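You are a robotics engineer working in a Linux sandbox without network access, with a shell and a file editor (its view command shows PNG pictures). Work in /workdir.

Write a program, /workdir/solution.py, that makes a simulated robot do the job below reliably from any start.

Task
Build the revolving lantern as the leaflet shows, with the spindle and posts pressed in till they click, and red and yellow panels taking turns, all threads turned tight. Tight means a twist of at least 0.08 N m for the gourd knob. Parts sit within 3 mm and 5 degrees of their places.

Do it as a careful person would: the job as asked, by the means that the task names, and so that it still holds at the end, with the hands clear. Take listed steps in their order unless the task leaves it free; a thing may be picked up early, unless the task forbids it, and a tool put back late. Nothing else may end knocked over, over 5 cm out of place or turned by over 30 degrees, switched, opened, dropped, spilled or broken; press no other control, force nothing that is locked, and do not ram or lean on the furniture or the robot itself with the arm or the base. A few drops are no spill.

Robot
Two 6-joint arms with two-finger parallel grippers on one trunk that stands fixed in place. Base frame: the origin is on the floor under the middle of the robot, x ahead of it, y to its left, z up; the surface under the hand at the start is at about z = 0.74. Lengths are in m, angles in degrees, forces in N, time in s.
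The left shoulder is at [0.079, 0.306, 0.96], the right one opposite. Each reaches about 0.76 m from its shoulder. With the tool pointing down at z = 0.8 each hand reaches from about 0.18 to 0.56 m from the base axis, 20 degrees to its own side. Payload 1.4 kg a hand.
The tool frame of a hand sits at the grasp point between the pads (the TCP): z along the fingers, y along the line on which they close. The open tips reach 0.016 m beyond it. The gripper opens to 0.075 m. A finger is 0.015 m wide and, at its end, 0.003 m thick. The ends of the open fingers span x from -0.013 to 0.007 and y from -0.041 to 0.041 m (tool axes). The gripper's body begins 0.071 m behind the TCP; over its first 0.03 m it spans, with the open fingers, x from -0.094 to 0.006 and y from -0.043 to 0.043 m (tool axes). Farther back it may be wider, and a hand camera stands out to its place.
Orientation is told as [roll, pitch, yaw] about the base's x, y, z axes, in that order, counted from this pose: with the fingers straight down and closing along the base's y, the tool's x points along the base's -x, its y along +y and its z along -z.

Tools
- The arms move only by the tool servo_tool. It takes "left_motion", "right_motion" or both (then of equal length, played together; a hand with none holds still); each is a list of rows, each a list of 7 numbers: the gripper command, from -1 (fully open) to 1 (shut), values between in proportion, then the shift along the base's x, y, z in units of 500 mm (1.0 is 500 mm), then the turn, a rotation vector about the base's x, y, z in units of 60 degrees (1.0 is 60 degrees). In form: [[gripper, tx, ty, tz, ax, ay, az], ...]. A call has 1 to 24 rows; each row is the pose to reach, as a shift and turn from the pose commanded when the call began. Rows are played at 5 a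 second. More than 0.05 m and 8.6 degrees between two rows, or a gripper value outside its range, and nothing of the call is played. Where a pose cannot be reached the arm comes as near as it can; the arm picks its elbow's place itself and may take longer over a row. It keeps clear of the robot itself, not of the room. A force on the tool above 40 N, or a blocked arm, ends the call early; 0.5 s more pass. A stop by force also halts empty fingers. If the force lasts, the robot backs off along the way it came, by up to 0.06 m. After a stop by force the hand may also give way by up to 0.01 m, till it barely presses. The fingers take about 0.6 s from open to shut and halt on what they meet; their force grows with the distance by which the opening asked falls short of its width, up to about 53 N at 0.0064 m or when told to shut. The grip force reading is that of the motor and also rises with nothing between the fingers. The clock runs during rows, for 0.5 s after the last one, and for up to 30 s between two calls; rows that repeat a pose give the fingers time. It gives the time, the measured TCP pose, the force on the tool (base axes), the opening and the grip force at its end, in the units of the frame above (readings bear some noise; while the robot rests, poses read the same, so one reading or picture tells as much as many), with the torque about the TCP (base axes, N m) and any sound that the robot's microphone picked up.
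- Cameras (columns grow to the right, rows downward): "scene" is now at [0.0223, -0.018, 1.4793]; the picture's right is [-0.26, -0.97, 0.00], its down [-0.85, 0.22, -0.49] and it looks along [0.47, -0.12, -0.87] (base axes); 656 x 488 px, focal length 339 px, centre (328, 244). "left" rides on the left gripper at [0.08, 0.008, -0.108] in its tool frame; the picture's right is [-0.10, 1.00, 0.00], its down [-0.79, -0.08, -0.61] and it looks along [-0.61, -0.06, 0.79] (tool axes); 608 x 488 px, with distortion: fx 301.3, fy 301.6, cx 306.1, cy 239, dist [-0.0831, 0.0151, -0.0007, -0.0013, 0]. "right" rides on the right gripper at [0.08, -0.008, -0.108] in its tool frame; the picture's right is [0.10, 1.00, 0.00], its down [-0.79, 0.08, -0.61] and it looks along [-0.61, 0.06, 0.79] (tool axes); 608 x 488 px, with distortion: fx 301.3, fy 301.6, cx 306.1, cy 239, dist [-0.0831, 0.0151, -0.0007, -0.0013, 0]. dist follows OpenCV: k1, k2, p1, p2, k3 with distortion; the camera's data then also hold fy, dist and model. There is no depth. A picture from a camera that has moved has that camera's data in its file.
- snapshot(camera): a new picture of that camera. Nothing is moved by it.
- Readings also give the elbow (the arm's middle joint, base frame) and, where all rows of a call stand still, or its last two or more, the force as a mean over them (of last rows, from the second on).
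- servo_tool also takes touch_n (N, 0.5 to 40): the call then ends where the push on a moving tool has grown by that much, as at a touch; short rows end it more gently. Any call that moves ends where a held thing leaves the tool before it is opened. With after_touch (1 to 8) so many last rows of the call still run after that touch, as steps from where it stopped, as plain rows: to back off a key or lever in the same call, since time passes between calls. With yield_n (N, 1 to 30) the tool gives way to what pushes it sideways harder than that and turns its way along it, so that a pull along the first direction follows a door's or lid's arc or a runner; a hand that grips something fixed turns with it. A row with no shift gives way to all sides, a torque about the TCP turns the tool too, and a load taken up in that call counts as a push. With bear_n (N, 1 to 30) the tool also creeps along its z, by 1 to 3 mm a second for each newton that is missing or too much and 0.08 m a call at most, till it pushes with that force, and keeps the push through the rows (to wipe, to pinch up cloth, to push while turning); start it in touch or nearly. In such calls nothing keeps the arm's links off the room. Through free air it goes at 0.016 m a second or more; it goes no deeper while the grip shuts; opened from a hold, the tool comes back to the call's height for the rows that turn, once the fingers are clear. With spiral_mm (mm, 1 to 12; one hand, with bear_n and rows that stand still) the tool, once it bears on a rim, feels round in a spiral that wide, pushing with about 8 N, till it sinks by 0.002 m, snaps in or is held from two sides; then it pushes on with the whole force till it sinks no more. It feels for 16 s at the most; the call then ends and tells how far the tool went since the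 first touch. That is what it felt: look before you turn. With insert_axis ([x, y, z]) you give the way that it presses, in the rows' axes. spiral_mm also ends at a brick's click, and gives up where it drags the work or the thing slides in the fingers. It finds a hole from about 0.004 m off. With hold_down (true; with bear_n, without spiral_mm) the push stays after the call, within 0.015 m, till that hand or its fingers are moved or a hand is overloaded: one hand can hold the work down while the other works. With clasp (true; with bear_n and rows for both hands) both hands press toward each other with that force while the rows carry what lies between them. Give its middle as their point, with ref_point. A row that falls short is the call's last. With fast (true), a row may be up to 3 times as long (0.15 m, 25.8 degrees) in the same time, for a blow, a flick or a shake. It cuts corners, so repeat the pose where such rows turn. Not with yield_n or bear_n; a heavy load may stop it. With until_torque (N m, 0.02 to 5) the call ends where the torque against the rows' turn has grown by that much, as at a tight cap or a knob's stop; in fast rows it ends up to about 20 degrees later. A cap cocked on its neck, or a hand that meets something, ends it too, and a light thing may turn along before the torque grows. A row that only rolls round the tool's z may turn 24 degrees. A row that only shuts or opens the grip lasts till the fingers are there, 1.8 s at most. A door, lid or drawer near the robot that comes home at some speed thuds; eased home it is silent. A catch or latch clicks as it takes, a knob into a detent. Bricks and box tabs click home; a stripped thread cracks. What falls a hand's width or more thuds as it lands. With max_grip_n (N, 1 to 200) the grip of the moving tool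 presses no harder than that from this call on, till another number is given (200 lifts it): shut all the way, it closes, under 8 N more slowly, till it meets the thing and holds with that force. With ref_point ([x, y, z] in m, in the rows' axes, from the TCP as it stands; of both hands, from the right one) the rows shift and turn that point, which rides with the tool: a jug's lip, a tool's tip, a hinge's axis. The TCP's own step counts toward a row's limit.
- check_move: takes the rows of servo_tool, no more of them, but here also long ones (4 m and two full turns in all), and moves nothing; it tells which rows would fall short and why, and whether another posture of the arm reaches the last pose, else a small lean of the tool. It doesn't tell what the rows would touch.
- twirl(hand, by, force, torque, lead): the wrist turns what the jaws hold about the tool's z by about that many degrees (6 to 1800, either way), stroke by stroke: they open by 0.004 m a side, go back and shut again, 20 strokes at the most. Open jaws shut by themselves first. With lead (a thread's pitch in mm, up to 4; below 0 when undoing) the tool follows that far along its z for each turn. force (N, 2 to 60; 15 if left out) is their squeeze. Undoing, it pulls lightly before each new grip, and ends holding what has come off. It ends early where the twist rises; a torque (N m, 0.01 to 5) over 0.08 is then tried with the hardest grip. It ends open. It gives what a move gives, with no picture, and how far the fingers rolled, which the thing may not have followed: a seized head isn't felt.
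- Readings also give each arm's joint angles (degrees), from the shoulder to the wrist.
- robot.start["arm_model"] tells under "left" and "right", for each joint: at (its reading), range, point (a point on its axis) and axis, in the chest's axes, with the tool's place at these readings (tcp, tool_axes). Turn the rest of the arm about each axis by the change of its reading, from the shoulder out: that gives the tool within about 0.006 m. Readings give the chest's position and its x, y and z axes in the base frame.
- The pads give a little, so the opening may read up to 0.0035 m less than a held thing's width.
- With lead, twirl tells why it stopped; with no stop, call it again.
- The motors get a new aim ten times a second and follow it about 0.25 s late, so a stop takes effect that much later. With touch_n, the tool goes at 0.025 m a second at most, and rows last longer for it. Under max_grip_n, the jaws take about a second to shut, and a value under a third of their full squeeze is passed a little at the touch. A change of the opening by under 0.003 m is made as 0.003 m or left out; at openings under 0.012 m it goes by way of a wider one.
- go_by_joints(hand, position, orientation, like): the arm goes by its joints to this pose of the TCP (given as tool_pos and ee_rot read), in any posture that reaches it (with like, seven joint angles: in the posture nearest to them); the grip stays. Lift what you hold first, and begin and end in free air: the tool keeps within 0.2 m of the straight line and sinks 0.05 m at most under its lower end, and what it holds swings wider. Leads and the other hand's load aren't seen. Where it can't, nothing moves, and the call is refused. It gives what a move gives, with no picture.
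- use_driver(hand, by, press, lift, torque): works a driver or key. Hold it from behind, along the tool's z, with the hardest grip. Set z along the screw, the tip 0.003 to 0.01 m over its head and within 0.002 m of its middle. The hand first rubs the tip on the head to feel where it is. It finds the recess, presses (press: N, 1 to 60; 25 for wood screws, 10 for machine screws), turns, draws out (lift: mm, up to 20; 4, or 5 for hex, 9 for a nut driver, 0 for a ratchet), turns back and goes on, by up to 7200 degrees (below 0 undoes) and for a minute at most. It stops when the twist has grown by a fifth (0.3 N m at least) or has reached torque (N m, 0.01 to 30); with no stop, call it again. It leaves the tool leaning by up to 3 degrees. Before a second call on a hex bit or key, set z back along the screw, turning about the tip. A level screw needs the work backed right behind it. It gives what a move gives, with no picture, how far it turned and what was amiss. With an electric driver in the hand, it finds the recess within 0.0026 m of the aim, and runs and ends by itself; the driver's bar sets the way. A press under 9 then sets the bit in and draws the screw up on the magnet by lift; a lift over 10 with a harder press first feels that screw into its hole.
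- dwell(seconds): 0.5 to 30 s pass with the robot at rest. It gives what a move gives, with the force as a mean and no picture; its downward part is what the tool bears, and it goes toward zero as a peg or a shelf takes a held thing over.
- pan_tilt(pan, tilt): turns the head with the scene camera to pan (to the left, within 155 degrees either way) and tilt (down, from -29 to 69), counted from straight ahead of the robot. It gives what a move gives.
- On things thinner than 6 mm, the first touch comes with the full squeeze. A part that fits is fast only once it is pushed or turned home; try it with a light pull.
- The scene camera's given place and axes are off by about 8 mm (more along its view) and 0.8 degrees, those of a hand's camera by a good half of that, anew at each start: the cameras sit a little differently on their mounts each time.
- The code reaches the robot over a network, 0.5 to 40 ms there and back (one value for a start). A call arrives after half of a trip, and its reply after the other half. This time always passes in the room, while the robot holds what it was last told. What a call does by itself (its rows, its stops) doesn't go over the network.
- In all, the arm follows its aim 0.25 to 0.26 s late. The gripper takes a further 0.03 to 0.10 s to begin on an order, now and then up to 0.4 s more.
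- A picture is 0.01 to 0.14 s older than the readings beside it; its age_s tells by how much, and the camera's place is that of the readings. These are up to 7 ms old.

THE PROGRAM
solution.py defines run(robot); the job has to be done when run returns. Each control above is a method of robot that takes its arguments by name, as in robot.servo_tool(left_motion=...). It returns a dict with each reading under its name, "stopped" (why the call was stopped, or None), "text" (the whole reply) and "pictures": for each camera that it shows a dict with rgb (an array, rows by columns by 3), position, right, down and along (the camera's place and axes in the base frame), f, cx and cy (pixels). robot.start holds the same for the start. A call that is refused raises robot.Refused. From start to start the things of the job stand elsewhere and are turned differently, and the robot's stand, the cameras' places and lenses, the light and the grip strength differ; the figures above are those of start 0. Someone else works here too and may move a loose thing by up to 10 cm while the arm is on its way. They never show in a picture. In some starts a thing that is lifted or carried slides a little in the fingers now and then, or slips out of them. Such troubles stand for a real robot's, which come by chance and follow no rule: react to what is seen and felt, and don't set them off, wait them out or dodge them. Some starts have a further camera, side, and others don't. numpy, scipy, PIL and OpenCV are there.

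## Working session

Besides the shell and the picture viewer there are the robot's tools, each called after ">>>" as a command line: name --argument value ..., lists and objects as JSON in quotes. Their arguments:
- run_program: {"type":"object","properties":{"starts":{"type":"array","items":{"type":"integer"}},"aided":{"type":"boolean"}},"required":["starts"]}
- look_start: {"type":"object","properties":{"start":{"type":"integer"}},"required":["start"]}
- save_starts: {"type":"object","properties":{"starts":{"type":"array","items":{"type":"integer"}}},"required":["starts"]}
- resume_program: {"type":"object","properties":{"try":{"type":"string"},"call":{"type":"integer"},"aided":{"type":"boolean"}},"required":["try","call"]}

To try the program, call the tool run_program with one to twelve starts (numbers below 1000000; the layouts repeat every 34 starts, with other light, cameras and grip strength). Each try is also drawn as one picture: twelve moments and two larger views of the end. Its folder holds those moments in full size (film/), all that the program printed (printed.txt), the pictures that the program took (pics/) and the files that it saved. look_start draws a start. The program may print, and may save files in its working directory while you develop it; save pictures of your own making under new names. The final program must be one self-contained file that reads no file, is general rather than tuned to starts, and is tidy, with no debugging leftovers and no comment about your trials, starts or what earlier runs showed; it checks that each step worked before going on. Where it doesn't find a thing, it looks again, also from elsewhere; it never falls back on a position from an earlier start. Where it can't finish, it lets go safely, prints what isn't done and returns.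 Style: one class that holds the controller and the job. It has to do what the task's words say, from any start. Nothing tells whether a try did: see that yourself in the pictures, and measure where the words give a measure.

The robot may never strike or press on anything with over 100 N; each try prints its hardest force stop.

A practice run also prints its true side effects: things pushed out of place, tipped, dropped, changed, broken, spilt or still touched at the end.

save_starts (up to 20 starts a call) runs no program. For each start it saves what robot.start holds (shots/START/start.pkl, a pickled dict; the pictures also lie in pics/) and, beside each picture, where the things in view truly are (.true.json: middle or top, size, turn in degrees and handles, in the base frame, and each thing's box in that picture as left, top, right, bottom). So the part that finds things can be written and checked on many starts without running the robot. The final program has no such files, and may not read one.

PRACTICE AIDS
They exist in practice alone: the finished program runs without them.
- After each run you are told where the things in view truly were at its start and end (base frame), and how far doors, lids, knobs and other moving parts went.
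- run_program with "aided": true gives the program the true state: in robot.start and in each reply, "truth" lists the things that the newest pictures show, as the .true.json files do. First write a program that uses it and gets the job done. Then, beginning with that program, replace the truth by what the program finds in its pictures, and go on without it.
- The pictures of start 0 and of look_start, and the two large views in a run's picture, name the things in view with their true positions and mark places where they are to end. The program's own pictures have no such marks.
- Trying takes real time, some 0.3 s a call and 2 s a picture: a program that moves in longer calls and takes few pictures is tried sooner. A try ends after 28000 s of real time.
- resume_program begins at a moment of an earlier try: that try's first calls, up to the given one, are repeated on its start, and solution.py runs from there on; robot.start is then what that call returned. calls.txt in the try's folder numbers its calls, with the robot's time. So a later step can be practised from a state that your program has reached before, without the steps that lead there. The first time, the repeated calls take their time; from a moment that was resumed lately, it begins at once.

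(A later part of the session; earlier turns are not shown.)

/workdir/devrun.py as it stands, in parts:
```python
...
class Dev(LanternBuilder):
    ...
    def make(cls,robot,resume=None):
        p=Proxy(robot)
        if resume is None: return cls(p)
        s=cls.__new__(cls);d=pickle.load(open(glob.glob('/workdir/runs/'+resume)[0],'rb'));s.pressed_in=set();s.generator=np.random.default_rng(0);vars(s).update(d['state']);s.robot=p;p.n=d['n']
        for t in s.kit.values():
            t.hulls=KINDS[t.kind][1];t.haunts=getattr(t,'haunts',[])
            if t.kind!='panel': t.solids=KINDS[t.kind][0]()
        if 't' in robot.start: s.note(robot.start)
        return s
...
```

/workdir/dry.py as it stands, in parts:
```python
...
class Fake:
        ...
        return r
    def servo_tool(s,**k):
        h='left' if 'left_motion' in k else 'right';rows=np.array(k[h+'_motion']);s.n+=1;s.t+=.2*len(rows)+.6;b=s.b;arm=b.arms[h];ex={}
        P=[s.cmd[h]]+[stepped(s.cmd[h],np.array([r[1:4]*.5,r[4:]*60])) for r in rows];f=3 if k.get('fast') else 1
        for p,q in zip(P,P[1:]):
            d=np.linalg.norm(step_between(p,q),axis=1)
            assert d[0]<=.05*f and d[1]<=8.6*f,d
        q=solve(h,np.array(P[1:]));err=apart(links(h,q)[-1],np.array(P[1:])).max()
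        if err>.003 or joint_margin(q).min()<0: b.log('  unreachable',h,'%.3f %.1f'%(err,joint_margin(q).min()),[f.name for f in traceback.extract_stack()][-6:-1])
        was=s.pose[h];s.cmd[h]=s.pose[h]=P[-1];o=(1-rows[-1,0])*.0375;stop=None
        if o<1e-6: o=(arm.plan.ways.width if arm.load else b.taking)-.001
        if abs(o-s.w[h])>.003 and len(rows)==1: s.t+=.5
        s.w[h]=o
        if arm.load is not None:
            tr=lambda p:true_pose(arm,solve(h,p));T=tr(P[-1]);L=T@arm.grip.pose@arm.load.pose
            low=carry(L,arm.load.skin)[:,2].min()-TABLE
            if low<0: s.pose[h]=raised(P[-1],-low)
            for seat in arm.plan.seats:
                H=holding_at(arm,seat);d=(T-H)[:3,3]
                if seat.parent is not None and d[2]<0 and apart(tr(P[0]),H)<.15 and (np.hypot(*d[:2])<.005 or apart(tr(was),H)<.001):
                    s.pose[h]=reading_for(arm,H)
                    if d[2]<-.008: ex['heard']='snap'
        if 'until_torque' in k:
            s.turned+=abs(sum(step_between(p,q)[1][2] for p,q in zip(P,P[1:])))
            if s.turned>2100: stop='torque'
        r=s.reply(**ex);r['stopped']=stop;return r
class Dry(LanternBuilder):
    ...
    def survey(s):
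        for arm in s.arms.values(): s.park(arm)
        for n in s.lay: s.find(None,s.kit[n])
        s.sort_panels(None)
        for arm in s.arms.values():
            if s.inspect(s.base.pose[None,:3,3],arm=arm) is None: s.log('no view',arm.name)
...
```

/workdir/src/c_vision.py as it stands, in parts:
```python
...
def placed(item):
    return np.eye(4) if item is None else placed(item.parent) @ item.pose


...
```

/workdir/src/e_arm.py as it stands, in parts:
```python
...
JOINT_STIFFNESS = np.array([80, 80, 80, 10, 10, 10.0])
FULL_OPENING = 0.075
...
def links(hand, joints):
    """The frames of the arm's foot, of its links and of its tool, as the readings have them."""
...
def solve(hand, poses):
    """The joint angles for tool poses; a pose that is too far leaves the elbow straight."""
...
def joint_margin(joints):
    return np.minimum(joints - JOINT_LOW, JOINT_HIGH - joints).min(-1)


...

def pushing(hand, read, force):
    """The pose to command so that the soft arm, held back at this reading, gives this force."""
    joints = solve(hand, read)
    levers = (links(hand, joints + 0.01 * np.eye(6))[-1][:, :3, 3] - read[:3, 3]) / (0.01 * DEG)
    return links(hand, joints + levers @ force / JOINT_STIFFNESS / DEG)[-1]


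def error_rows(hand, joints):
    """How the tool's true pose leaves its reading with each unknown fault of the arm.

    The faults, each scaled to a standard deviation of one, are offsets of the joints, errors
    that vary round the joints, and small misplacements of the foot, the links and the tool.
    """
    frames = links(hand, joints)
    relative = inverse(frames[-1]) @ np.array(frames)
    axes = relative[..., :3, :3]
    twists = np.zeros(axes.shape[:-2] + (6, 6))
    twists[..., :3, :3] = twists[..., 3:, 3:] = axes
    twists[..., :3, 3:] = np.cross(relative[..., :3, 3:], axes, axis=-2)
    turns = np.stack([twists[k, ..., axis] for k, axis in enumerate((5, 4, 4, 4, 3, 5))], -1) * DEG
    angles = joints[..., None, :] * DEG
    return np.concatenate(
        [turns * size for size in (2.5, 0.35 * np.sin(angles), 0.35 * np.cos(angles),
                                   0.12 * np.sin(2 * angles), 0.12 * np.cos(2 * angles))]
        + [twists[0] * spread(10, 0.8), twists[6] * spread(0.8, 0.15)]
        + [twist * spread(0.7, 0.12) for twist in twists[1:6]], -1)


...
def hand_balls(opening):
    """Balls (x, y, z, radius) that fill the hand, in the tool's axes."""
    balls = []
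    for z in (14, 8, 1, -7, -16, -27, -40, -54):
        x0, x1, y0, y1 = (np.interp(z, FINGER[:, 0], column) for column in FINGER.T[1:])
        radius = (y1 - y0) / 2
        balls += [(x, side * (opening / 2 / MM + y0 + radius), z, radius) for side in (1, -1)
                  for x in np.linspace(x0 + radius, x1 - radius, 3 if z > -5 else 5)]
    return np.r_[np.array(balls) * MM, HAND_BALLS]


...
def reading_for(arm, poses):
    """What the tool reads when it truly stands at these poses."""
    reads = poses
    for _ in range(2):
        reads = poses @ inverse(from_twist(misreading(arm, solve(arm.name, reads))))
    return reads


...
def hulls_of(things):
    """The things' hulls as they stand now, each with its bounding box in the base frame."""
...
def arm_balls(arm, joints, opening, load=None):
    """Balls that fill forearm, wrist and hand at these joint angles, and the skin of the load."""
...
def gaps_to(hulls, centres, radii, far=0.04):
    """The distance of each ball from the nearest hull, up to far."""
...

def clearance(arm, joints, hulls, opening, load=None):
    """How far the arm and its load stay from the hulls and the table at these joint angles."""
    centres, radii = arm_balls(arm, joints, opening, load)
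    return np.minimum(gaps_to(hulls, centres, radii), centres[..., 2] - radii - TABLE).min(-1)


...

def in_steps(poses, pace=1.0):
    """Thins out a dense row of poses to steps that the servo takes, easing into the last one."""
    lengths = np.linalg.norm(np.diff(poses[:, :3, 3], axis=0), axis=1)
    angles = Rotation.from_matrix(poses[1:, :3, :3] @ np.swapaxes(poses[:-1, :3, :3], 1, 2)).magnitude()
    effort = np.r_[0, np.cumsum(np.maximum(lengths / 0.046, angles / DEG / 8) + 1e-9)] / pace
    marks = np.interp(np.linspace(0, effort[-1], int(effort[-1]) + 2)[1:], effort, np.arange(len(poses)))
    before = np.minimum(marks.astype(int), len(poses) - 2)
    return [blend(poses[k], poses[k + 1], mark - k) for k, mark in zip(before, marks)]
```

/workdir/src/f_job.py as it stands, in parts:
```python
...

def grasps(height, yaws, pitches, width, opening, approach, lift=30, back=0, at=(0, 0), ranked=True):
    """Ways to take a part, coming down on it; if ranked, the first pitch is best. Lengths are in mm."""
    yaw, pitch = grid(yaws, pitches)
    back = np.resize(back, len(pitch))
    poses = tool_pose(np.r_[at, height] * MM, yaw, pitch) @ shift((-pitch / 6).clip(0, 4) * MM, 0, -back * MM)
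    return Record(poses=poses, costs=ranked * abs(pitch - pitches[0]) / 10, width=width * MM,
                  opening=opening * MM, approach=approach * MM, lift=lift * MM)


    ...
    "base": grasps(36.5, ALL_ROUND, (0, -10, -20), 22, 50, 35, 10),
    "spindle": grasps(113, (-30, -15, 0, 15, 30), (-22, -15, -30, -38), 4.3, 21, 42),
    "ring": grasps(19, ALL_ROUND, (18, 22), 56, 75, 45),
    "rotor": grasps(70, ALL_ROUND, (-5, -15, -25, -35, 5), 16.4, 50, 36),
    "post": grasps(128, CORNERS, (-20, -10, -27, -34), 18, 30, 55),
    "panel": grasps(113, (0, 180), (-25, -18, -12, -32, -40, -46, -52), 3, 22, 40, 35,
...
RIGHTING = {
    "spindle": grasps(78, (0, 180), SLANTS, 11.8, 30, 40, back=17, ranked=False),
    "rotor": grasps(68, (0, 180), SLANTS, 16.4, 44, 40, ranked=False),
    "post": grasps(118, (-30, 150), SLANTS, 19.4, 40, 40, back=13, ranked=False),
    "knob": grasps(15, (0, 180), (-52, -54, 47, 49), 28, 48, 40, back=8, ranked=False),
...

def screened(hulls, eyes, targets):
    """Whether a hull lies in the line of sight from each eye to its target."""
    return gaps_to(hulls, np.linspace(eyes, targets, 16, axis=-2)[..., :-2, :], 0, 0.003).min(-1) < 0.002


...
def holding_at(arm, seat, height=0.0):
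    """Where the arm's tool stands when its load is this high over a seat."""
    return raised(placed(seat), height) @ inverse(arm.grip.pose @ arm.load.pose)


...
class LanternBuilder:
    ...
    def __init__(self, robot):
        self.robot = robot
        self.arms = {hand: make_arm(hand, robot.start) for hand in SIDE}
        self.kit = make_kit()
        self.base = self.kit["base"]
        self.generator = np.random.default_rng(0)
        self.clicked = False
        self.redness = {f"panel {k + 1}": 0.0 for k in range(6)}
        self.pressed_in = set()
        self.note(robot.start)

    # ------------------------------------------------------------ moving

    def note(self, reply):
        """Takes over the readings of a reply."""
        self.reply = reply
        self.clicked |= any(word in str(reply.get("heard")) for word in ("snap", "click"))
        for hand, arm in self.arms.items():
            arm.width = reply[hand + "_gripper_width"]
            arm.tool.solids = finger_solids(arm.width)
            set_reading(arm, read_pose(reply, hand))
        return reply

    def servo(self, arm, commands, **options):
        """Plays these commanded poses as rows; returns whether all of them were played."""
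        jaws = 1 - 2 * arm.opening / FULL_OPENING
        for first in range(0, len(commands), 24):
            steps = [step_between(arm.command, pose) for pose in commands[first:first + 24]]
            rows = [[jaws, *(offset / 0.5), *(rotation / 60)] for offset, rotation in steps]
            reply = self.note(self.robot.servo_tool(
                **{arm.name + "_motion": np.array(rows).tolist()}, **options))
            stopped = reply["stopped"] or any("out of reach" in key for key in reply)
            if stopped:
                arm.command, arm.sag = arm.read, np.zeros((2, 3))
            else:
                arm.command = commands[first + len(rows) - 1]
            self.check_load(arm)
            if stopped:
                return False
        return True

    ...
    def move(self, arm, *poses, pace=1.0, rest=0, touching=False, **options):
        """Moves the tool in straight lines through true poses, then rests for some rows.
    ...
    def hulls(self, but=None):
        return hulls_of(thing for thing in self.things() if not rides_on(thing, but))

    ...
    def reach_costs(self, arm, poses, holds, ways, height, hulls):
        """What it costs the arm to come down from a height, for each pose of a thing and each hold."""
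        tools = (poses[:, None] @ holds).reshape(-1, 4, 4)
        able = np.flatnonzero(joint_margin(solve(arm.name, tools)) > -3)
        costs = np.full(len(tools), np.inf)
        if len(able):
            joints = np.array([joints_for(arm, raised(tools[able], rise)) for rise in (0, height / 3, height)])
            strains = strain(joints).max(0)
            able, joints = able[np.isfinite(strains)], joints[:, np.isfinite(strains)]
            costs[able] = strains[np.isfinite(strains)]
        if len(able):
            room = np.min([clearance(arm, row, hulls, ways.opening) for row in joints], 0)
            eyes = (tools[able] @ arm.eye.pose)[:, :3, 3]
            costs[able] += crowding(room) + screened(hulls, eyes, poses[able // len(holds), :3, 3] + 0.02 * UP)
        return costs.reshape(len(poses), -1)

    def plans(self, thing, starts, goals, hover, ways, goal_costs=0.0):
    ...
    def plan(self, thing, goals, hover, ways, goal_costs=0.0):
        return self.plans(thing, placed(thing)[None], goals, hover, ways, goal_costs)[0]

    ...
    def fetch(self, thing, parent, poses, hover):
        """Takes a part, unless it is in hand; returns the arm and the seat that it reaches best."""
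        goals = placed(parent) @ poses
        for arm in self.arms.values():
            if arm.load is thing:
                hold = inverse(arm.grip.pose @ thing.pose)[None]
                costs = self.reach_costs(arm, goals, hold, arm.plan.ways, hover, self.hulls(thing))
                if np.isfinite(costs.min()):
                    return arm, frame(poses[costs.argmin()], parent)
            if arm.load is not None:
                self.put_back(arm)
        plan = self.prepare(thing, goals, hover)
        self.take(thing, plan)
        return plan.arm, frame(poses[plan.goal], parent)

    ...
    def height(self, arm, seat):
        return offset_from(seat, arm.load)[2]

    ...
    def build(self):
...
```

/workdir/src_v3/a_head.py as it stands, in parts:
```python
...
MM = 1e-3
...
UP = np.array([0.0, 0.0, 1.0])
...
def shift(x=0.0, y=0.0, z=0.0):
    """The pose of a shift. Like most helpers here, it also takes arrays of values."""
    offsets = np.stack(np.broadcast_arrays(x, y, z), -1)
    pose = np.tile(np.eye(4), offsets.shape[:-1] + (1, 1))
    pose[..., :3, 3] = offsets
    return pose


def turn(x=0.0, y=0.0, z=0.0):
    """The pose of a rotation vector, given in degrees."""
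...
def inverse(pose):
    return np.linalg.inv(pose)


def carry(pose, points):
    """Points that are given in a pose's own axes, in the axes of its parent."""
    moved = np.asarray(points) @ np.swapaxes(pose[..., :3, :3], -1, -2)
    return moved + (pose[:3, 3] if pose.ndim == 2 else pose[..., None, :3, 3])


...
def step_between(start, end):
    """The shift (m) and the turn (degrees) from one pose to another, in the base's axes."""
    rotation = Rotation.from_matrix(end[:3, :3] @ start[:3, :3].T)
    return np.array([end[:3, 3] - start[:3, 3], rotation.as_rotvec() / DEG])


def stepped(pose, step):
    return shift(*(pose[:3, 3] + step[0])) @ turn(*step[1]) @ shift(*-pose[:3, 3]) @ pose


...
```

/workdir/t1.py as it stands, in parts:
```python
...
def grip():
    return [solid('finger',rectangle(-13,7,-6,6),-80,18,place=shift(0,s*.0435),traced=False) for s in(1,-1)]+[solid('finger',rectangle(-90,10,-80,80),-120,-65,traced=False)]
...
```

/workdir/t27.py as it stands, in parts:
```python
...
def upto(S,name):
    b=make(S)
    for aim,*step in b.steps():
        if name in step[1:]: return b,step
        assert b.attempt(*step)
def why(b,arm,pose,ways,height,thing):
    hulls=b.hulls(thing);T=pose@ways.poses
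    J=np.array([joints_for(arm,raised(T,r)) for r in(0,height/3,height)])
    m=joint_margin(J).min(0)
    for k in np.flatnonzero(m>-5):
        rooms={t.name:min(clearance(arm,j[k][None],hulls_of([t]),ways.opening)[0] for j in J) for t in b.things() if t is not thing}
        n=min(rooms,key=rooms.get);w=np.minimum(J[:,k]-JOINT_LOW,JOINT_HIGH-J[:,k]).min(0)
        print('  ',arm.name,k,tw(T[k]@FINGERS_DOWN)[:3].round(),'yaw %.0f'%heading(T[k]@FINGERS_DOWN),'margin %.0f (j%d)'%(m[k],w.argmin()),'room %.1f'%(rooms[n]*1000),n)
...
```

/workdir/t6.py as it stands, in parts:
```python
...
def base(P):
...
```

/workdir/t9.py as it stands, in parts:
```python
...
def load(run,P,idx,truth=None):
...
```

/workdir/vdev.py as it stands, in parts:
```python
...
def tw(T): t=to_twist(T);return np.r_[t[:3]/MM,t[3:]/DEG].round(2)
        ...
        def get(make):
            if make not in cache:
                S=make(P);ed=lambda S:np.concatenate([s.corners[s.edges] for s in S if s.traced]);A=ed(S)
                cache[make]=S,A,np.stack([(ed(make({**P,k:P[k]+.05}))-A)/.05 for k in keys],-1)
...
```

```bash
cd /workdir && cp -r src src_v4 && cat > solution.py <<'EOF'
exec(open('/workdir/devrun.py').read())
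@guarded
def run(robot): Dev.make(robot).build()
EOF
python3 - <<'EOF'
import re
def sub(f,a,b,n=1):
    s=open(f).read();assert s.count(a)>=1,(f,a);assert n==0 or s.count(a)==n,(f,a,s.count(a));open(f,'w').write(s.replace(a,b))
E='src/e_arm.py';J='src/f_job.py'
sub(E,'''def pushing(hand, read, force):
    """The pose to command so that the soft arm, held back at this reading, gives this force."""
    joints = solve(hand, read)
    levers = (links(hand, joints + 0.01 * np.eye(6))[-1][:, :3, 3] - read[:3, 3]) / (0.01 * DEG)
    return links(hand, joints + levers @ force / JOINT_STIFFNESS / DEG)[-1]
''','''def pushing(hand, joints, force):
    """The joint angles to command so that the soft arm, held back at these, presses down with a force."""
    heights = np.stack([links(hand, joints + nudge)[-1][..., 2, 3] for nudge in 0.01 * np.eye(7, 6)], -1)
    levers = (heights[..., :6] - heights[..., 6:]) / (0.01 * DEG)
    return joints - force * levers / JOINT_STIFFNESS / DEG
''')
sub(E,'''    balls = []
    for z in (14, 8, 1, -7, -16, -27, -40, -54):''','''    balls = [(-80, opening / 2 / MM + 19, -58, 12)]
    for z in (14, 8, 1, -7, -16, -27, -40, -54):''')
sub(E,'''def clearance(arm, joints, hulls, opening, load=None):
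    """How far the arm and its load stay from the hulls and the table at these joint angles."""
    centres, radii = arm_balls(arm, joints, opening, load)
    return np.minimum(gaps_to(hulls, centres, radii), centres[..., 2] - radii - TABLE).min(-1)
''','''def trunk_room(hand, joints, opening):
    """How far the hand stays from the trunk going by the readings, as the robot's own guard does."""
    balls, trunk = hand_balls(opening), Record(parent=None, pose=np.eye(4), hulls=KINDS["trunk"][1][:1])
    return gaps_to(hulls_of([trunk]), carry(links(hand, joints)[-1], balls[:, :3]), balls[:, 3]).min(-1)


def clearance(arm, joints, hulls, opening, load=None):
    """How far the arm and its load stay from the hulls and the table at these joint angles."""
    centres, radii = arm_balls(arm, joints, opening, load)
    gaps = np.minimum(gaps_to(hulls, centres, radii), centres[..., 2] - radii - TABLE)
    return np.minimum(gaps.min(-1), trunk_room(arm.name, joints, opening))
''')
sub(J,'''        self.clicked = False
        self.redness = {f"panel {k + 1}": 0.0 for k in range(6)}
        self.pressed_in = set()
''','''        self.redness = {f"panel {k + 1}": 0.0 for k in range(6)}
        self.pressing, self.pressed_in = None, set()
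''')
sub(J,'''        self.clicked |= any(word in str(reply.get("heard")) for word in ("snap", "click"))
''','''        if any(word in str(reply.get("heard")) for word in ("snap", "click")):
            self.pressed_in.add(self.pressing)
''')
sub(J,'''    def servo(self, arm, commands, **options):
        """Plays these commanded poses as rows; returns whether all of them were played."""
        jaws = 1 - 2 * arm.opening / FULL_OPENING
        for first in range(0, len(commands), 24):
            steps = [step_between(arm.command, pose) for pose in commands[first:first + 24]]
            rows = [[jaws, *(offset / 0.5), *(rotation / 60)] for offset, rotation in steps]
            reply = self.note(self.robot.servo_tool(
                **{arm.name + "_motion": np.array(rows).tolist()}, **options))
            stopped = reply["stopped"] or any("out of reach" in key for key in reply)
            if stopped:
                arm.command, arm.sag = arm.read, np.zeros((2, 3))
            else:
                arm.command = commands[first + len(rows) - 1]
''','''    def can_play(self, arm, commands):
        return "fall short" not in self.robot.check_move(**as_rows(arm, commands))["text"]

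    def servo(self, arm, commands, **options):
        """Plays these commanded poses as rows; returns whether all of them were played."""
        for first in range(0, len(commands), 24):
            part = commands[first:first + 24]
            reply = self.note(self.robot.servo_tool(**as_rows(arm, part), **options))
            stopped = reply["stopped"] or any("out of reach" in key for key in reply)
            arm.command, arm.sag = (arm.read, np.zeros((2, 3))) if stopped else (part[-1], arm.sag)
''')
sub(E,'''def in_steps(poses, pace=1.0):''','''def as_rows(arm, commands):
    """The servo's argument that takes the arm through these commanded poses, with its jaws as set."""
    steps = [step_between(arm.command, pose) for pose in commands]
    rows = [[1 - 2 * arm.opening / FULL_OPENING, *(offset / 0.5), *(rotation / 60)] for offset, rotation in steps]
    return {arm.name + "_motion": np.array(rows).tolist()}


def in_steps(poses, pace=1.0):''')
sub(J,'''        self.clicked = False
        self.move(arm, holding_at(arm, seat, -0.004), pace=0.35, rest=1, touching=True)
        aim = reading_for(arm, holding_at(arm, seat))
        for force in range(12, 50, 4):
            aim[2, 3] = arm.read[2, 3]
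            command = stepped(pushing(arm.name, aim, -force * UP), arm.sag)
            if self.clicked or not self.servo(arm, in_steps(np.array([arm.command, command]), 0.3)):
                break
        if self.clicked:
            self.pressed_in.add(arm.load.name)
        self.move(arm, holding_at(arm, seat, self.height(arm, seat).clip(0)), pace=0.6, touching=True)
        if not self.clicked:
            raise RuntimeError(f"the {arm.load.name} does not click in")
''','''        name = self.pressing = arm.load.name
        self.move(arm, holding_at(arm, seat, -0.004), pace=0.35, rest=1, touching=True)
        aim = reading_for(arm, holding_at(arm, seat))
        for force in range(12, 50, 4):
            aim[2, 3] = arm.read[2, 3]
            command = stepped(links(arm.name, pushing(arm.name, solve(arm.name, aim), force))[-1], arm.sag)
            push = in_steps(np.array([arm.command, command]), 0.3)
            if name in self.pressed_in or not (self.can_play(arm, push) and self.servo(arm, push)):
                break
        self.move(arm, holding_at(arm, seat, self.height(arm, seat).clip(0)), pace=0.6, touching=True)
        if name not in self.pressed_in:
            raise RuntimeError(f"the {name} does not click in")
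''')
EOF
sed -n '/def reach_costs/,/def free_spots/p' src/f_job.py | head -5; grep -n "reach_costs\|self.plan(\|self.plans(\|self.prepare(" src/f_job.py
```

```text
    def reach_costs(self, arm, poses, holds, ways, height, hulls):
        """What it costs the arm to come down from a height, for each pose of a thing and each hold."""
        tools = (poses[:, None] @ holds).reshape(-1, 4, 4)
        able = np.flatnonzero(joint_margin(solve(arm.name, tools)) > -3)
        costs = np.full(len(tools), np.inf)
519:    def reach_costs(self, arm, poses, holds, ways, height, hulls):
540:            picks = ways.costs + self.reach_costs(arm, starts, ways.poses, ways, ways.approach, hulls)
544:            places = self.reach_costs(arm, goals, ways.poses[usable], ways, hover, hulls).T + goal_costs
553:        return self.plans(thing, placed(thing)[None], goals, hover, ways, goal_costs)[0]
575:        plan = self.plan(thing, goals, hover, ways, goal_costs)
579:            onward = np.array([each.cost for each in self.plans(thing, spots, goals, hover, ways, goal_costs)])
580:            detour = min((self.plan(thing, spots, 0.03, others, onward) for others in FETCHING[thing.kind]),
584:                plan = self.plan(thing, goals, hover, ways, goal_costs)
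661:                costs = self.reach_costs(arm, goals, hold, arm.plan.ways, hover, self.hulls(thing))
666:        plan = self.prepare(thing, goals, hover)
741:            plan = self.prepare(base, sites[best], 0.01, costs[best])
771:        costs = np.array([[self.plan(self.kit[name], self.base.pose @ turn(z=angle) @ way.seats,
794:            plan = self.prepare(knob, goals, 0.03)
```

```bash
cd /workdir && cat > ed.py <<'EOF'
def sub(f,a,b,n=1):
    s=open(f).read();assert s.count(a)>=1,(f,a);assert n==0 or s.count(a)==n,(f,a,s.count(a));open(f,'w').write(s.replace(a,b))
A='/workdir/src/a_head.py';C='/workdir/src/c_vision.py';D='/workdir/src/d_parts.py';E='/workdir/src/e_arm.py';J='/workdir/src/f_job.py'
EOF
python3 - <<'EOF'
from ed import *
sub(J,'''def screened(hulls''','''def push_costs(hand, joints):
    """A cost for each firm push that the robot would refuse to give at these joint angles."""
    costs = 0
    for force, cost in ((24, 30), (30, 5), (36, 2)):
        pushed = pushing(hand, joints, force)
        costs += cost * ((joint_margin(pushed) < 3) | (trunk_room(hand, pushed, 0.02) < 0.004))
    return costs


def screened(hulls''')
sub(J,'''    def reach_costs(self, arm, poses, holds, ways, height, hulls):''','''    def reach_costs(self, arm, poses, holds, ways, height, hulls, pressed=False):''')
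sub(J,'''poses[able // len(holds), :3, 3] + 0.02 * UP)
''','''poses[able // len(holds), :3, 3] + 0.02 * UP)
            costs[able] += push_costs(arm.name, joints[0]) if pressed else 0
''')
sub(J,'''            places = self.reach_costs(arm, goals, ways.poses[usable], ways, hover, hulls).T + goal_costs
''','''            places = self.reach_costs(arm, goals, ways.poses[usable], ways, hover, hulls, ways.presses).T
            places += goal_costs
''')
sub(J,'''                hold = inverse(arm.grip.pose @ thing.pose)[None]
                costs = self.reach_costs(arm, goals, hold, arm.plan.ways, hover, self.hulls(thing))
''','''                hold, ways = inverse(arm.grip.pose @ thing.pose)[None], arm.plan.ways
                costs = self.reach_costs(arm, goals, hold, ways, hover, self.hulls(thing), ways.presses)
''')
sub(J,'''def grasps(height, yaws, pitches, width, opening, approach, lift=30, back=0, at=(0, 0), ranked=True):''','''def grasps(height, yaws, pitches, width, opening, approach, lift=30, back=0, at=(0, 0), ranked=True,
           presses=False):''')
sub(J,'''approach=approach * MM, lift=lift * MM)''','''approach=approach * MM, lift=lift * MM, presses=presses)''')
sub(J,'''(-22, -15, -30, -38), 4.3, 21, 42),''','''(-22, -15, -30, -38), 4.3, 21, 42, presses=True),''')
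sub(J,'''(-20, -10, -27, -34), 18, 30, 55),''','''(-20, -10, -27, -34), 18, 30, 55, presses=True),''')
sub(J,'''SLANTS, 11.8, 30, 40, back=17, ranked=False),''','''SLANTS, 11.8, 30, 40, back=17, ranked=False, presses=True),''')
sub(J,'''SLANTS, 19.4, 40, 40, back=13, ranked=False),''','''SLANTS, 19.4, 40, 40, back=13, ranked=False, presses=True),''')
sub('dry.py','''    def servo_tool(s,**k):''','''    def check_move(s,**k):
        h='left' if 'left_motion' in k else 'right';rows=np.array(k[h+'_motion'])
        q=solve(h,np.array([stepped(s.cmd[h],np.array([r[1:4]*.5,r[4:]*60])) for r in rows]))
        return dict(text='fall short' if joint_margin(q).min()<0 or trunk_room(h,q,.02).min()<-.003 else 'ok')
    def servo_tool(s,**k):''')
sub('devrun.py','s.pressed_in=set();','s.pressed_in=set();s.pressing=None;')
EOF
F=1 bash alldry.sh
```

```text
0 OK. sim 578 cpu 6 calls 336 base [310. -70. -18.] ba:r1 ri:r8 pa1:r5 pa3:r4 kn:r4 kn:r2
1 Not done:  the knob is screwed tight; the la sim 455 cpu 7 calls 273 base [340. -60. -18.] ba:r1 ri:r8 pa1:r5 pa3:r4
      TROUBLE () no hand can bring the knob to its place ['stand_knob', 'prepare']
      TROUBLE () no hand can bring the knob to its place ['start_knob', 'stand_knob', 'prepare']
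2 OK. sim 628 cpu 8 calls 363 base [320. -60.  42.] ba:r0 ri:r8 pa1:r5 pa6:r6 kn:r8 kn:r4 kn:r4
      TROUBLE () no hand can bring the knob to its place ['stand_knob', 'prepare']
3 OK. sim 561 cpu 6 calls 322 base [305. -63. -14.] ri:r8 pa5:r4 pa4:r4 kn:r4 kn:r2
4 OK. sim 597 cpu 7 calls 339 base [310. -60. -16.] kn:r3 ba:r1 ri:r8 po2:l8 pa3:r5 kn:r2
5 OK. sim 606 cpu 8 calls 350 base [320. -60. -18.] ba:r0 ri:r7 pa2:r4 kn:r7 kn:r3 kn:r2
6 OK. sim 615 cpu 7 calls 352 base [300. -70. -16.] ba:r0 ri:r8 pa2:r4 pa3:r4 kn:r6 kn:r3 kn:r2
7 OK. sim 611 cpu 7 calls 357 base [320. -60. -18.] ba:r0 ri:r7 pa3:r6 kn:r7 kn:r3 kn:r2
8 OK. sim 611 cpu 9 calls 355 base [310. -60. -17.] ba:r0 ri:r7 pa1:r5 pa3:r6 kn:r7 kn:r3 kn:r3
9 OK. sim 579 cpu 7 calls 336 base [300. -70. -14.] ba:r1 ri:r7 po1:l4 po2:l9 po4:l4 pa1:r6 kn:r5 kn:r2
10 OK. sim 592 cpu 7 calls 348 base [310. -50. -15.] ba:r1 ri:r7 pa5:r4 pa4:r4 kn:r7 kn:r3 kn:r2
11 OK. sim 604 cpu 7 calls 350 base [310. -60. -18.] ba:r0 ri:r8 pa4:r4 kn:r7 kn:r3 kn:r2
12 OK. sim 583 cpu 7 calls 336 base [ 310. -110.  -22.] ba:r3 ri:r7 kn:r4 kn:r2
13 Not done:  all red panels are fitted; the la sim 269 cpu 6 calls 164 base [310. -50. -18.] ba:r0 ri:r8
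      TROUBLE ('panel 1', np.int64(90)) no hand can bring the panel 1 to its place ['fetch', 'prepare']
14 OK. sim 609 cpu 10 calls 351 base [320. -60. -18.] ba:r1 ri:r7 ri:r7 kn:r3 kn:r2
15 OK. sim 585 cpu 8 calls 337 base [300. -70. -16.] ba:r0 ri:r8 kn:r3 kn:r2
16 OK. sim 592 cpu 10 calls 349 base [320. -60. -18.] ba:r1 ri:r7 kn:r8 kn:r3 kn:r2
17 OK. sim 607 cpu 7 calls 350 base [310. -50.  47.] ba:r1 ri:r9 po2:l9 po4:l4 kn:r6 kn:r3 kn:r2
18 OK. sim 587 cpu 6 calls 348 base [300. -40. -13.] ba:r0 ri:r7 pa4:r4 kn:r6 kn:r3 kn:r2
19 OK. sim 578 cpu 6 calls 338 base [ 300. -110.  -24.] ba:r2 ri:r7 pa3:r4 kn:r3 kn:r2
20 OK. sim 600 cpu 7 calls 352 base [310. -60. -17.] ba:r0 ri:r7 pa1:r5 pa3:r4 kn:r6 kn:r3 kn:r2
      TROUBLE () no hand can bring the knob to its place ['stand_knob', 'prepare']
21 OK. sim 630 cpu 9 calls 364 base [300. -40. -13.] kn:r6 kn:r3 ba:r0 ri:r8 ri:r7 pa5:r5 pa6:r4 kn:r2
22 OK. sim 583 cpu 7 calls 335 base [310. -60. -17.] ba:r1 ri:r7 po1:l4 pa4:r4 kn:r3 kn:r2
23 OK. sim 615 cpu 9 calls 351 base [320. -60. -18.] ba:r0 ri:r8 ri:r7 kn:r3 kn:r2
24 OK. sim 624 cpu 7 calls 355 base [310. -60. -17.] ba:r0 ri:r14 ri:r8 pa1:r5 pa4:r5 kn:r3 kn:r3
25 OK. sim 614 cpu 8 calls 362 base [300. -50. -14.] ba:r0 ri:r8 po2:l9 po4:l8 pa2:r6 pa6:r8 kn:r8 kn:r3 kn:r4
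      no watcher for post 2
      no watcher for crown
26 OK. sim 625 cpu 7 calls 364 base [320. -60. -18.] ba:r1 ri:r7 ri:r7 pa5:r4 kn:r7 kn:r3 kn:r2
27 OK. sim 620 cpu 10 calls 352 base [320. -60. -18.] ba:r0 ri:r7 pa4:r4 kn:r9 kn:r3 kn:r2
28 OK. sim 605 cpu 7 calls 350 base [320. -60. -19.] ba:r0 ri:r7 kn:r7 kn:r3 kn:r2
29 OK. sim 599 cpu 7 calls 350 base [310. -60. -15.] ba:r1 ri:r8 pa3:r5 kn:r7 kn:r3 kn:r2
30 OK. sim 620 cpu 9 calls 351 base [300. -40. -12.] ba:l1 ri:r12 ri:r7 pa5:r4 kn:r3 kn:r2
31 OK. sim 594 cpu 7 calls 348 base [320. -60. -19.] ba:r1 ri:r8 pa2:r4 kn:r6 kn:r3 kn:r2
32 OK. sim 602 cpu 8 calls 352 base [300. -70.  46.] kn:r8 kn:r3 ba:l0 ri:r8 pa3:r4 kn:r2
33 OK. sim 580 cpu 9 calls 335 base [300. -40.  48.] ba:r1 ri:r7 kn:r3 kn:r2
```

```bash
cd /workdir && cat t27.py; sed "s#/workdir/src/#/workdir/src_v4/#" vdev.py > /tmp/vdev.py; sed "s/def check_move/def check_move_/" dry.py > /tmp/dry.py; cd /tmp && F=1 python3 dry.py "[1,13]" | cut -c1-200
```

```text
from dry import *
def upto(S,name):
    b=make(S)
    for aim,*step in b.steps():
        if name in step[1:]: return b,step
        assert b.attempt(*step)
def why(b,arm,pose,ways,height,thing):
    hulls=b.hulls(thing);T=pose@ways.poses
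    J=np.array([joints_for(arm,raised(T,r)) for r in(0,height/3,height)])
    m=joint_margin(J).min(0)
    for k in np.flatnonzero(m>-5):
        rooms={t.name:min(clearance(arm,j[k][None],hulls_of([t]),ways.opening)[0] for j in J) for t in b.things() if t is not thing}
        n=min(rooms,key=rooms.get);w=np.minimum(J[:,k]-JOINT_LOW,JOINT_HIGH-J[:,k]).min(0)
        print('  ',arm.name,k,tw(T[k]@FINGERS_DOWN)[:3].round(),'yaw %.0f'%heading(T[k]@FINGERS_DOWN),'margin %.0f (j%d)'%(m[k],w.argmin()),'room %.1f'%(rooms[n]*1000),n)
if __name__=='__main__':
  for S in(26,30):
    b=make(S);b.survey();b.place_base()
    for k in range(6): t=b.kit['post %d'%(k+1)];t.parent=b.base;t.pose=turn(z=60*k)@FITTINGS['post'].seats[0]
    t=b.kit['panel 1'];print(S,'pick')
    for a in b.arms.values(): why(b,a,placed(t),GRASPS['panel'],.04,t)
    print('place')
    for a in b.arms.values(): why(b,a,placed(b.base)@turn(z=30)@FITTINGS['panel'].seats[0],GRASPS['panel'],.152,t)
1 The lantern is built. sim 610 cpu 8 calls 350 base [320. -60. -18.] kn:r8 kn:r3 ba:r0 ri:r8 pa2:r4 kn:r2
13 The lantern is built. sim 587 cpu 8 calls 340 base [310. -50. -18.] ba:r0 ri:r8 pa5:r4 pa3:r6 kn:r3 kn:r3
```

```bash
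cd /workdir && python3 - <<'EOF'
from ed import *
sub(E,'''    return gaps_to(hulls_of([trunk]), carry(links(hand, joints)[-1], balls[:, :3]), balls[:, 3]).min(-1)''','''    centres = carry(links(hand, joints)[-1], balls[:, :3])
    return gaps_to(hulls_of([trunk]), centres, balls[:, 3].clip(max=0.018)).min(-1)''')
EOF
F=1 python3 dry.py "[1,13]" | cut -c1-200
cat > t42.py <<'EOF'
from t27 import *
b,step=upto(13,'panel 1');print(step,tw(b.base.pose))
t=b.kit['panel 1']
print('pick')
for a in b.arms.values(): why(b,a,placed(t),GRASPS['panel'],.04,t)
print('place')
for s in FITTINGS['panel'].seats:
  for a in b.arms.values(): why(b,a,placed(b.base)@turn(z=step[2])@s,GRASPS['panel'],.152,t)
EOF
F=1 python3 t42.py
```

```text
1 Not done: the job has stopped before the knob is screwed tight; the la sim 454 cpu 8 calls 273 base [340. -60. -18.] ba:r1 ri:r8 pa1:r5 pa3:r4
      TROUBLE () no hand can bring the knob to its place ['stand_knob', 'prepare']
      TROUBLE () no hand can bring the knob to its place ['start_knob', 'stand_knob', 'prepare']
13 Not done: the job has stopped before all red panels are fitted; the la sim 269 cpu 6 calls 164 base [310. -50. -18.] ba:r0 ri:r8
      TROUBLE ('panel 1', np.int64(90)) no hand can bring the panel 1 to its place ['fetch', 'prepare']
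[<bound method LanternBuilder.mount of <dry.Dry object at 0x7ffacee04590>>, 'panel 1', np.int64(90)] [310.02 -50.11 740.     0.     0.   -17.74]
pick
   right 0 [ 456. -220.  859.] yaw 0 margin 48 (j3) room 18.9 panel 2
   right 1 [ 457. -220.  860.] yaw 0 margin 37 (j3) room 19.9 panel 2
   right 2 [ 458. -220.  861.] yaw 0 margin 28 (j3) room 20.1 panel 2
   right 3 [ 457. -220.  859.] yaw 0 margin 58 (j3) room 18.1 panel 2
   right 4 [ 460. -220.  855.] yaw 0 margin 49 (j2) room 15.9 panel 2
   right 5 [ 464. -220.  852.] yaw 0 margin 43 (j2) room 13.2 panel 2
   right 6 [ 467. -220.  850.] yaw 0 margin 38 (j2) room 11.8 panel 2
place
   left 7 [330.  25. 883.] yaw -18 margin 18 (j3) room 11.8 rotor
   left 8 [331.  25. 884.] yaw -18 margin 8 (j3) room 11.9 rotor
   left 9 [332.  25. 884.] yaw -18 margin -1 (j3) room 12.0 rotor
   left 10 [331.  25. 883.] yaw -18 margin 28 (j3) room 11.8 rotor
   left 11 [334.  24. 878.] yaw -18 margin 40 (j3) room 11.0 rotor
   left 12 [337.  23. 876.] yaw -18 margin 47 (j2) room 10.8 rotor
   left 13 [340.  22. 874.] yaw -18 margin 42 (j2) room 5.0 post 6
   right 11 [334.  24. 878.] yaw -18 margin 1 (j3) room 10.9 rotor
   right 12 [337.  23. 876.] yaw -18 margin 5 (j3) room 1.4 base
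   right 13 [340.  22. 874.] yaw -18 margin 9 (j3) room -10.5 base
   left 0 [330.  25. 883.] yaw -18 margin 18 (j3) room 11.8 rotor
   left 1 [331.  25. 884.] yaw -18 margin 8 (j3) room 11.9 rotor
   left 2 [332.  25. 884.] yaw -18 margin -1 (j3) room 12.0 rotor
   left 3 [331.  25. 883.] yaw -18 margin 28 (j3) room 11.8 rotor
   left 4 [334.  24. 878.] yaw -18 margin 40 (j3) room 11.0 rotor
   left 5 [337.  23. 876.] yaw -18 margin 47 (j2) room 10.8 rotor
   left 6 [340.  22. 874.] yaw -18 margin 42 (j2) room 5.0 post 6
   right 4 [334.  24. 878.] yaw -18 margin 1 (j3) room 10.9 rotor
   right 5 [337.  23. 876.] yaw -18 margin 5 (j3) room 1.4 base
   right 6 [340.  22. 874.] yaw -18 margin 9 (j3) room -10.5 base
```

```bash
cd /workdir && cat t34.py; ls runs/025_start245 | tr '\n' ' ' | cut -c1-1500; python3 - <<'EOF'
exec(open('/workdir/vdev.py').read())
for f in sorted(glob.glob('/workdir/runs/02[45]_start*/mark_crown*.pkl')):
    s=pickle.load(open(f,'rb'))['state']
    print(f.split('/')[-2],*[(a.faults[:6]*2.5).round(1) for a in s['arms'].values()],tw(s['base'].pose)[[0,1,5]].round())
EOF
```

```text
from dry import *
res=[]
for F in range(1,5):
  os.environ['F']=str(F);o=''
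  for S in range(34):
    b=make(S);b.survey()
    try: b.attempt(b.clear_site,tries=1);b.place_base()
    except RuntimeError as e: o+=' %d:base'%S;continue
    for k in range(6): t=b.kit['post %d'%(k+1)];t.parent=b.base;t.pose=turn(z=60*k)@FITTINGS['post'].seats[0]
    for n in('spindle','ring','rotor'): t=b.kit[n];t.parent=b.base;t.pose=FITTINGS[n].seats[0]
    way=FITTINGS['panel'];c=[]
    for n,a in list(b.deal_panels()):
        p=b.plan(b.kit[n],b.base.pose@turn(z=a)@way.seats,way.clear+.018,GRASPS['panel']);c.append(p.cost)
        b.kit[n].parent=b.base;b.kit[n].pose=turn(z=a)@way.seats[0]
    res.append(max(c))
    if max(c)>7: o+=' %d:%.0f'%(S,max(c))
  print(F,o,flush=True)
print(np.percentile(res,[50,80,95]))
calls.txt film film.png log.txt mark_clear_site_044.pkl mark_crown_537.pkl mark_panel_1_377.pkl mark_panel_2_401.pkl mark_panel_3_483.pkl mark_panel_4_453.pkl mark_panel_5_426.pkl mark_panel_6_512.pkl mark_post_1_171.pkl mark_post_2_217.pkl mark_post_3_242.pkl mark_post_4_271.pkl mark_post_5_299.pkl mark_post_6_348.pkl mark_ring_115.pkl mark_rotor_141.pkl mark_screw_knob_624.pkl mark_spindle_089.pkl mark_survey_008.pkl mark_trouble_350.pkl mark_trouble_509.pkl mark_trouble_542.pkl pics post_005.pkl post_008.pkl post_010.pkl post_012.pkl post_016.pkl post_027.pkl post_029.pkl post_032.pkl post_044.pkl post_046.pkl post_049.pkl post_062.pkl post_065.pkl post_068.pkl post_075.pkl post_078.pkl post_089.pkl post_092.pkl post_095.pkl post_103.pkl post_107.pkl post_115.pkl post_117.pkl post_120.pkl post_127.pkl post_132.pkl post_141.pkl post_144.pkl post_148.pkl post_156.pkl post_159.pkl post_171.pkl post_173.pkl post_176.pkl post_184.pkl post_187.pkl post_195.pkl post_203.pkl post_217.pkl post_219.pkl post_222.pkl post_229.pkl post_232.pkl post_242.pkl post_244.pkl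 post_248.pkl post_255.pkl post_258.pkl post_271.pkl post_273.pkl post_277.pkl post_285.pkl post_288.pkl post_299.pkl post_301.pkl post_304.pkl post_311.pkl post_314.pkl post_322.pkl post_328.pkl post_335.pkl post_348.pkl post_350.pkl post_354.pkl post_356.pkl post_359.pkl post_367.pkl post_371.pkl post_377.pkl post_379.pkl post_383.pkl post_390.pkl post_394.pkl post_401.pkl post_403.pkl post_406.pkl post_414.pkl post_418
024_start205 [ 0.1  1.   0.2  2.4 -1.1 -4.7] [-0.2  1.1 -0.4 -2.9 -0.4 -2.5] [321. -61. -20.]
024_start213 [ 0.2  0.6  0.5 -0.6 -1.5 -3.1] [ 0.1 -0.3 -0.6  1.5 -0.7 -1. ] [301. -91. -20.]
024_start216 [ 1.2  0.7  0.6 -0.3 -1.9  0.7] [ 0.3  0.5  0.3  3.1  1.9 -1. ] [ 302. -112.  -21.]
024_start228 [ 0.7  0.4  0.   1.4 -1.8 -4. ] [ 0.2  0.7 -0.8  2.  -0.7 -0.8] [312. -60.  43.]
025_start241 [ 0.1  0.4  0.4 -2.4 -0.   2.6] [ 0.5  1.5  0.   1.7 -2.8  5.1] [296. -68. -13.]
025_start244 [ 0.1  0.9  0.1 -1.5  0.  -0.6] [ 0.1  0.6 -0.1  2.9  0.5 -0.3] [298. -78. -19.]
025_start245 [-0.4  0.3 -0.5  5.1  3.2 -0.9] [ 0.   1.  -0.1 -3.   0.2  0.6] [324. -59. -18.]
025_start248 [ 0.4  0.4  0.2 -4.4 -2.  -2.8] [ 0.1  0.7 -0.1  1.9 -0.5  7.3] [309. -54. -15.]
025_start252 [ 0.2  0.5 -0.3  0.6 -1.6  1.2] [ 0.4  0.5 -0.3  3.  -2.   1.2] [319. -58. -18.]
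025_start255 [-0.4  0.1  0.2 -4.3  3.4  5.2] [-0.2  0.7 -0.6  1.9  0.5 -0. ] [302. -38.  48.]
025_start261 [ 0.1  0.6 -0.6 -1.3 -0.7 -1.6] [-0.2  0.6  0.   1.2 -1.2 -0.6] [322. -59.  42.]
025_start264 [ 0.   0.8 -0.1  1.9 -0.  -0.4] [ 0.1  0.6 -0.1  0.5 -0.8 -2. ] [311. -61. -18.]
025_start270 [-0.7  0.8 -0.9  0.8  0.2  2.4] [-1.1  0.5  0.1 -0.   1.5  0.2] [296. -71.  39.]
```

```bash
cd /workdir && python3 - <<'EOF'
from ed import *
sub(E,'''        [turns * size for size in (2.5, 0.35''','''        [turns * size for size in ((1, 1, 1, 2.7, 2.5, 3), 0.35''')
EOF
cat > t43.py <<'EOF'
from dry import *
# site scan: worst post / panel cost over fault samples
b=make(3);b.survey()
for n in('knob','crown'): b.kit[n].known=False
for k in range(6): t=b.kit['post %d'%(k+1)];t.parent=b.base;t.pose=turn(z=60*k)@FITTINGS['post'].seats[0]
for n in('spindle','ring','rotor'): t=b.kit[n];t.parent=b.base;t.pose=FITTINGS[n].seats[0]
for k in range(6): b.kit['panel %d'%(k+1)].parent=b.kit['panel rack']
b.kit['post rack'].known=b.kit['panel rack'].known=False
N=16;G=np.random.default_rng(0).normal(size=(N,2,72))*np.r_[[.6]*3,[1]*69]
for x in eval(sys.argv[1]):
 for y in(-.04,-.06,-.08,-.10):
  o='%.0f %.0f'%(x*1000,y*1000)
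  for dy in(-12,0,12):
    yaw=np.arctan2(y+.3,x-.06)/DEG+dy;b.base.pose=shift(x,y,TABLE)@turn(z=yaw);R=[]
    for g in G:
        for a,f in zip(b.arms.values(),g): a.faults=f
        L,Rt=b.arms.values();pa=[];po=[];w=GRASPS['panel'];H=b.hulls()
        for a in CORNERS+30:
            pa.append((b.reach_costs(Rt,b.base.pose@turn(z=a)@FITTINGS['panel'].seats,w.poses[:7],w,.152,H)+w.costs[:7]).min())
        w=GRASPS['post']
        for k in range(6):
            t=b.kit['post %d'%(k+1)]
            po.append((b.reach_costs(L,b.base.pose@turn(z=60*k)@FITTINGS['post'].seats,w.poses[:4],w,.055,b.hulls(t),True)+w.costs[:4]).min())
        R.append((max(pa),max(po)))
    R=np.array(R).clip(max=99);o+=' | pa %4.1f %2d po %4.1f %2d'%(np.median(R[:,0]),(R[:,0]>20).sum(),np.median(R[:,1]),(R[:,1]>20).sum())
  print(o,flush=True)
EOF
export OMP_NUM_THREADS=1; nproc; python3 t43.py "(.29,.30,.31)" > d0.txt & python3 t43.py "(.32,.33,.34)" > d1.txt; wait; cat d0.txt d1.txt
```

```text
1
290 -40 | pa 99.0 13 po  1.1  0 | pa  4.3  0 po  1.6  2 | pa 99.0 14 po  2.0  2
290 -60 | pa 99.0 10 po  1.8  0 | pa  4.1  0 po  2.5  1 | pa 99.0 11 po  2.9  2
290 -80 | pa 99.0  9 po  2.8  1 | pa  4.0  0 po  3.1  3 | pa 99.0 10 po  3.6  4
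290 -100 | pa 99.0  9 po  5.4  5 | pa  3.9  0 po 68.8 11 | pa 99.0  9 po 99.0 13
300 -40 | pa 99.0 13 po  1.0  0 | pa  4.4  0 po  1.1  0 | pa 99.0 14 po  1.7  1
300 -60 | pa 99.0 10 po  2.3  0 | pa  4.2  0 po  2.5  0 | pa 99.0 13 po  2.5  2
300 -80 | pa 99.0  9 po  2.5  1 | pa  4.1  0 po  2.7  2 | pa 99.0 11 po  3.8  5
300 -100 | pa 99.0  9 po 20.9  8 | pa  4.0  0 po 68.0 10 | pa 99.0 10 po 99.0 15
310 -40 | pa 99.0 13 po  1.0  0 | pa  4.6  0 po  1.5  0 | pa 99.0 15 po  2.2  0
310 -60 | pa 99.0 12 po  2.5  0 | pa  4.3  0 po  2.5  0 | pa 99.0 14 po  2.5  2
310 -80 | pa 99.0 10 po  2.6  2 | pa  4.1  0 po  2.9  2 | pa 99.0 11 po  4.6  7
310 -100 | pa 99.0  9 po 99.0 10 | pa  4.0  0 po 99.0 10 | pa 99.0 11 po 99.0 16
320 -40 | pa 99.0 13 po  1.0  0 | pa  4.6  0 po  1.7  0 | pa 99.0 15 po  2.5  0
320 -60 | pa 99.0 12 po  2.5  0 | pa  4.3  0 po  2.5  1 | pa 99.0 14 po  2.5  2
320 -80 | pa 99.0 10 po  3.0  4 | pa  4.2  0 po  3.3  3 | pa 99.0 13 po 51.7  8
320 -100 | pa 99.0  9 po 99.0 14 | pa  4.1  0 po 99.0 11 | pa 99.0 11 po 99.0 16
330 -40 | pa 99.0 15 po  2.1  0 | pa  4.6  0 po  2.4  0 | pa 99.0 15 po  2.5  1
330 -60 | pa 99.0 13 po  2.5  2 | pa  4.4  0 po  2.5  2 | pa 99.0 15 po  2.6  2
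330 -80 | pa 99.0 12 po 51.7  8 | pa  4.3  0 po  3.8  6 | pa 99.0 14 po 99.0 11
330 -100 | pa 99.0 10 po 99.0 16 | pa  4.1  0 po 99.0 15 | pa 99.0 13 po 99.0 16
340 -40 | pa 99.0 15 po  2.5  0 | pa  4.7  0 po  2.5  0 | pa 99.0 15 po  2.5  1
340 -60 | pa 99.0 13 po  2.7  3 | pa  4.5  0 po  2.5  2 | pa 99.0 15 po  3.2  6
340 -80 | pa 99.0 12 po 99.0 12 | pa  4.3  0 po 51.7  8 | pa 99.0 15 po 99.0 15
340 -100 | pa 99.0 11 po 99.0 16 | pa  4.3  0 po 99.0 16 | pa 99.0 14 po 99.0 16
```

```bash
cd /workdir && sed -i 's/for y in(-.04,-.06,-.08,-.10)/for y in(-.02,-.045,-.07)/; s/for dy in(-12,0,12)/for dy in(-8,-5,-2,2,5,8)/; s/ | pa %4.1f %2d po %4.1f %2d/ | %4.1f %2d %4.1f %2d/' t43.py && python3 t43.py "(.295,.315,.335)"
```

```text
295 -20 | 99.0  9  1.0  0 |  8.4  5  1.1  0 |  5.4  6  1.1  0 |  4.7  0  1.1  0 |  5.6  1  1.1  0 |  7.9  4  1.1  2
295 -45 | 99.0  9  1.2  0 |  5.9  1  1.3  0 |  4.7  0  1.3  0 |  4.5  0  1.8  0 |  5.2  1  2.0  1 |  6.2  3  2.0  1
295 -70 |  6.1  2  2.5  0 |  4.9  0  2.5  0 |  4.2  0  2.5  1 |  4.3  0  2.5  2 |  4.9  0  2.5  2 |  5.8  2  2.5  2
315 -20 | 99.0  9  1.0  0 |  7.4  1  1.0  0 |  5.3  0  1.0  0 |  5.0  0  1.0  0 |  6.1  1  1.0  0 |  8.4  7  1.0  0
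315 -45 |  8.2  6  1.2  0 |  5.8  0  1.5  0 |  4.9  0  1.8  0 |  4.6  0  2.1  0 |  5.4  1  2.3  0 |  7.8  3  2.5  0
315 -70 |  6.5  2  2.5  1 |  5.1  0  2.5  1 |  4.5  0  2.5  2 |  4.5  0  2.5  2 |  5.1  0  2.6  2 |  6.1  2  2.7  2
335 -20 | 99.0  9  1.0  0 |  7.7  4  1.0  0 |  5.9  0  1.0  0 |  5.4  1  1.1  0 |  7.4  3  1.2  0 | 99.0 13  1.3  0
335 -45 | 53.7  8  2.5  0 |  5.9  0  2.4  0 |  4.9  0  2.5  0 |  4.9  0  2.5  0 |  5.9  1  2.5  1 |  8.2  6  2.5  1
335 -70 |  7.1  5  2.9  4 |  5.4  0  2.6  2 |  4.6  0  2.6  2 |  4.6  0  2.9  4 |  5.4  1  3.3  6 |  7.7  3  3.9  7
```

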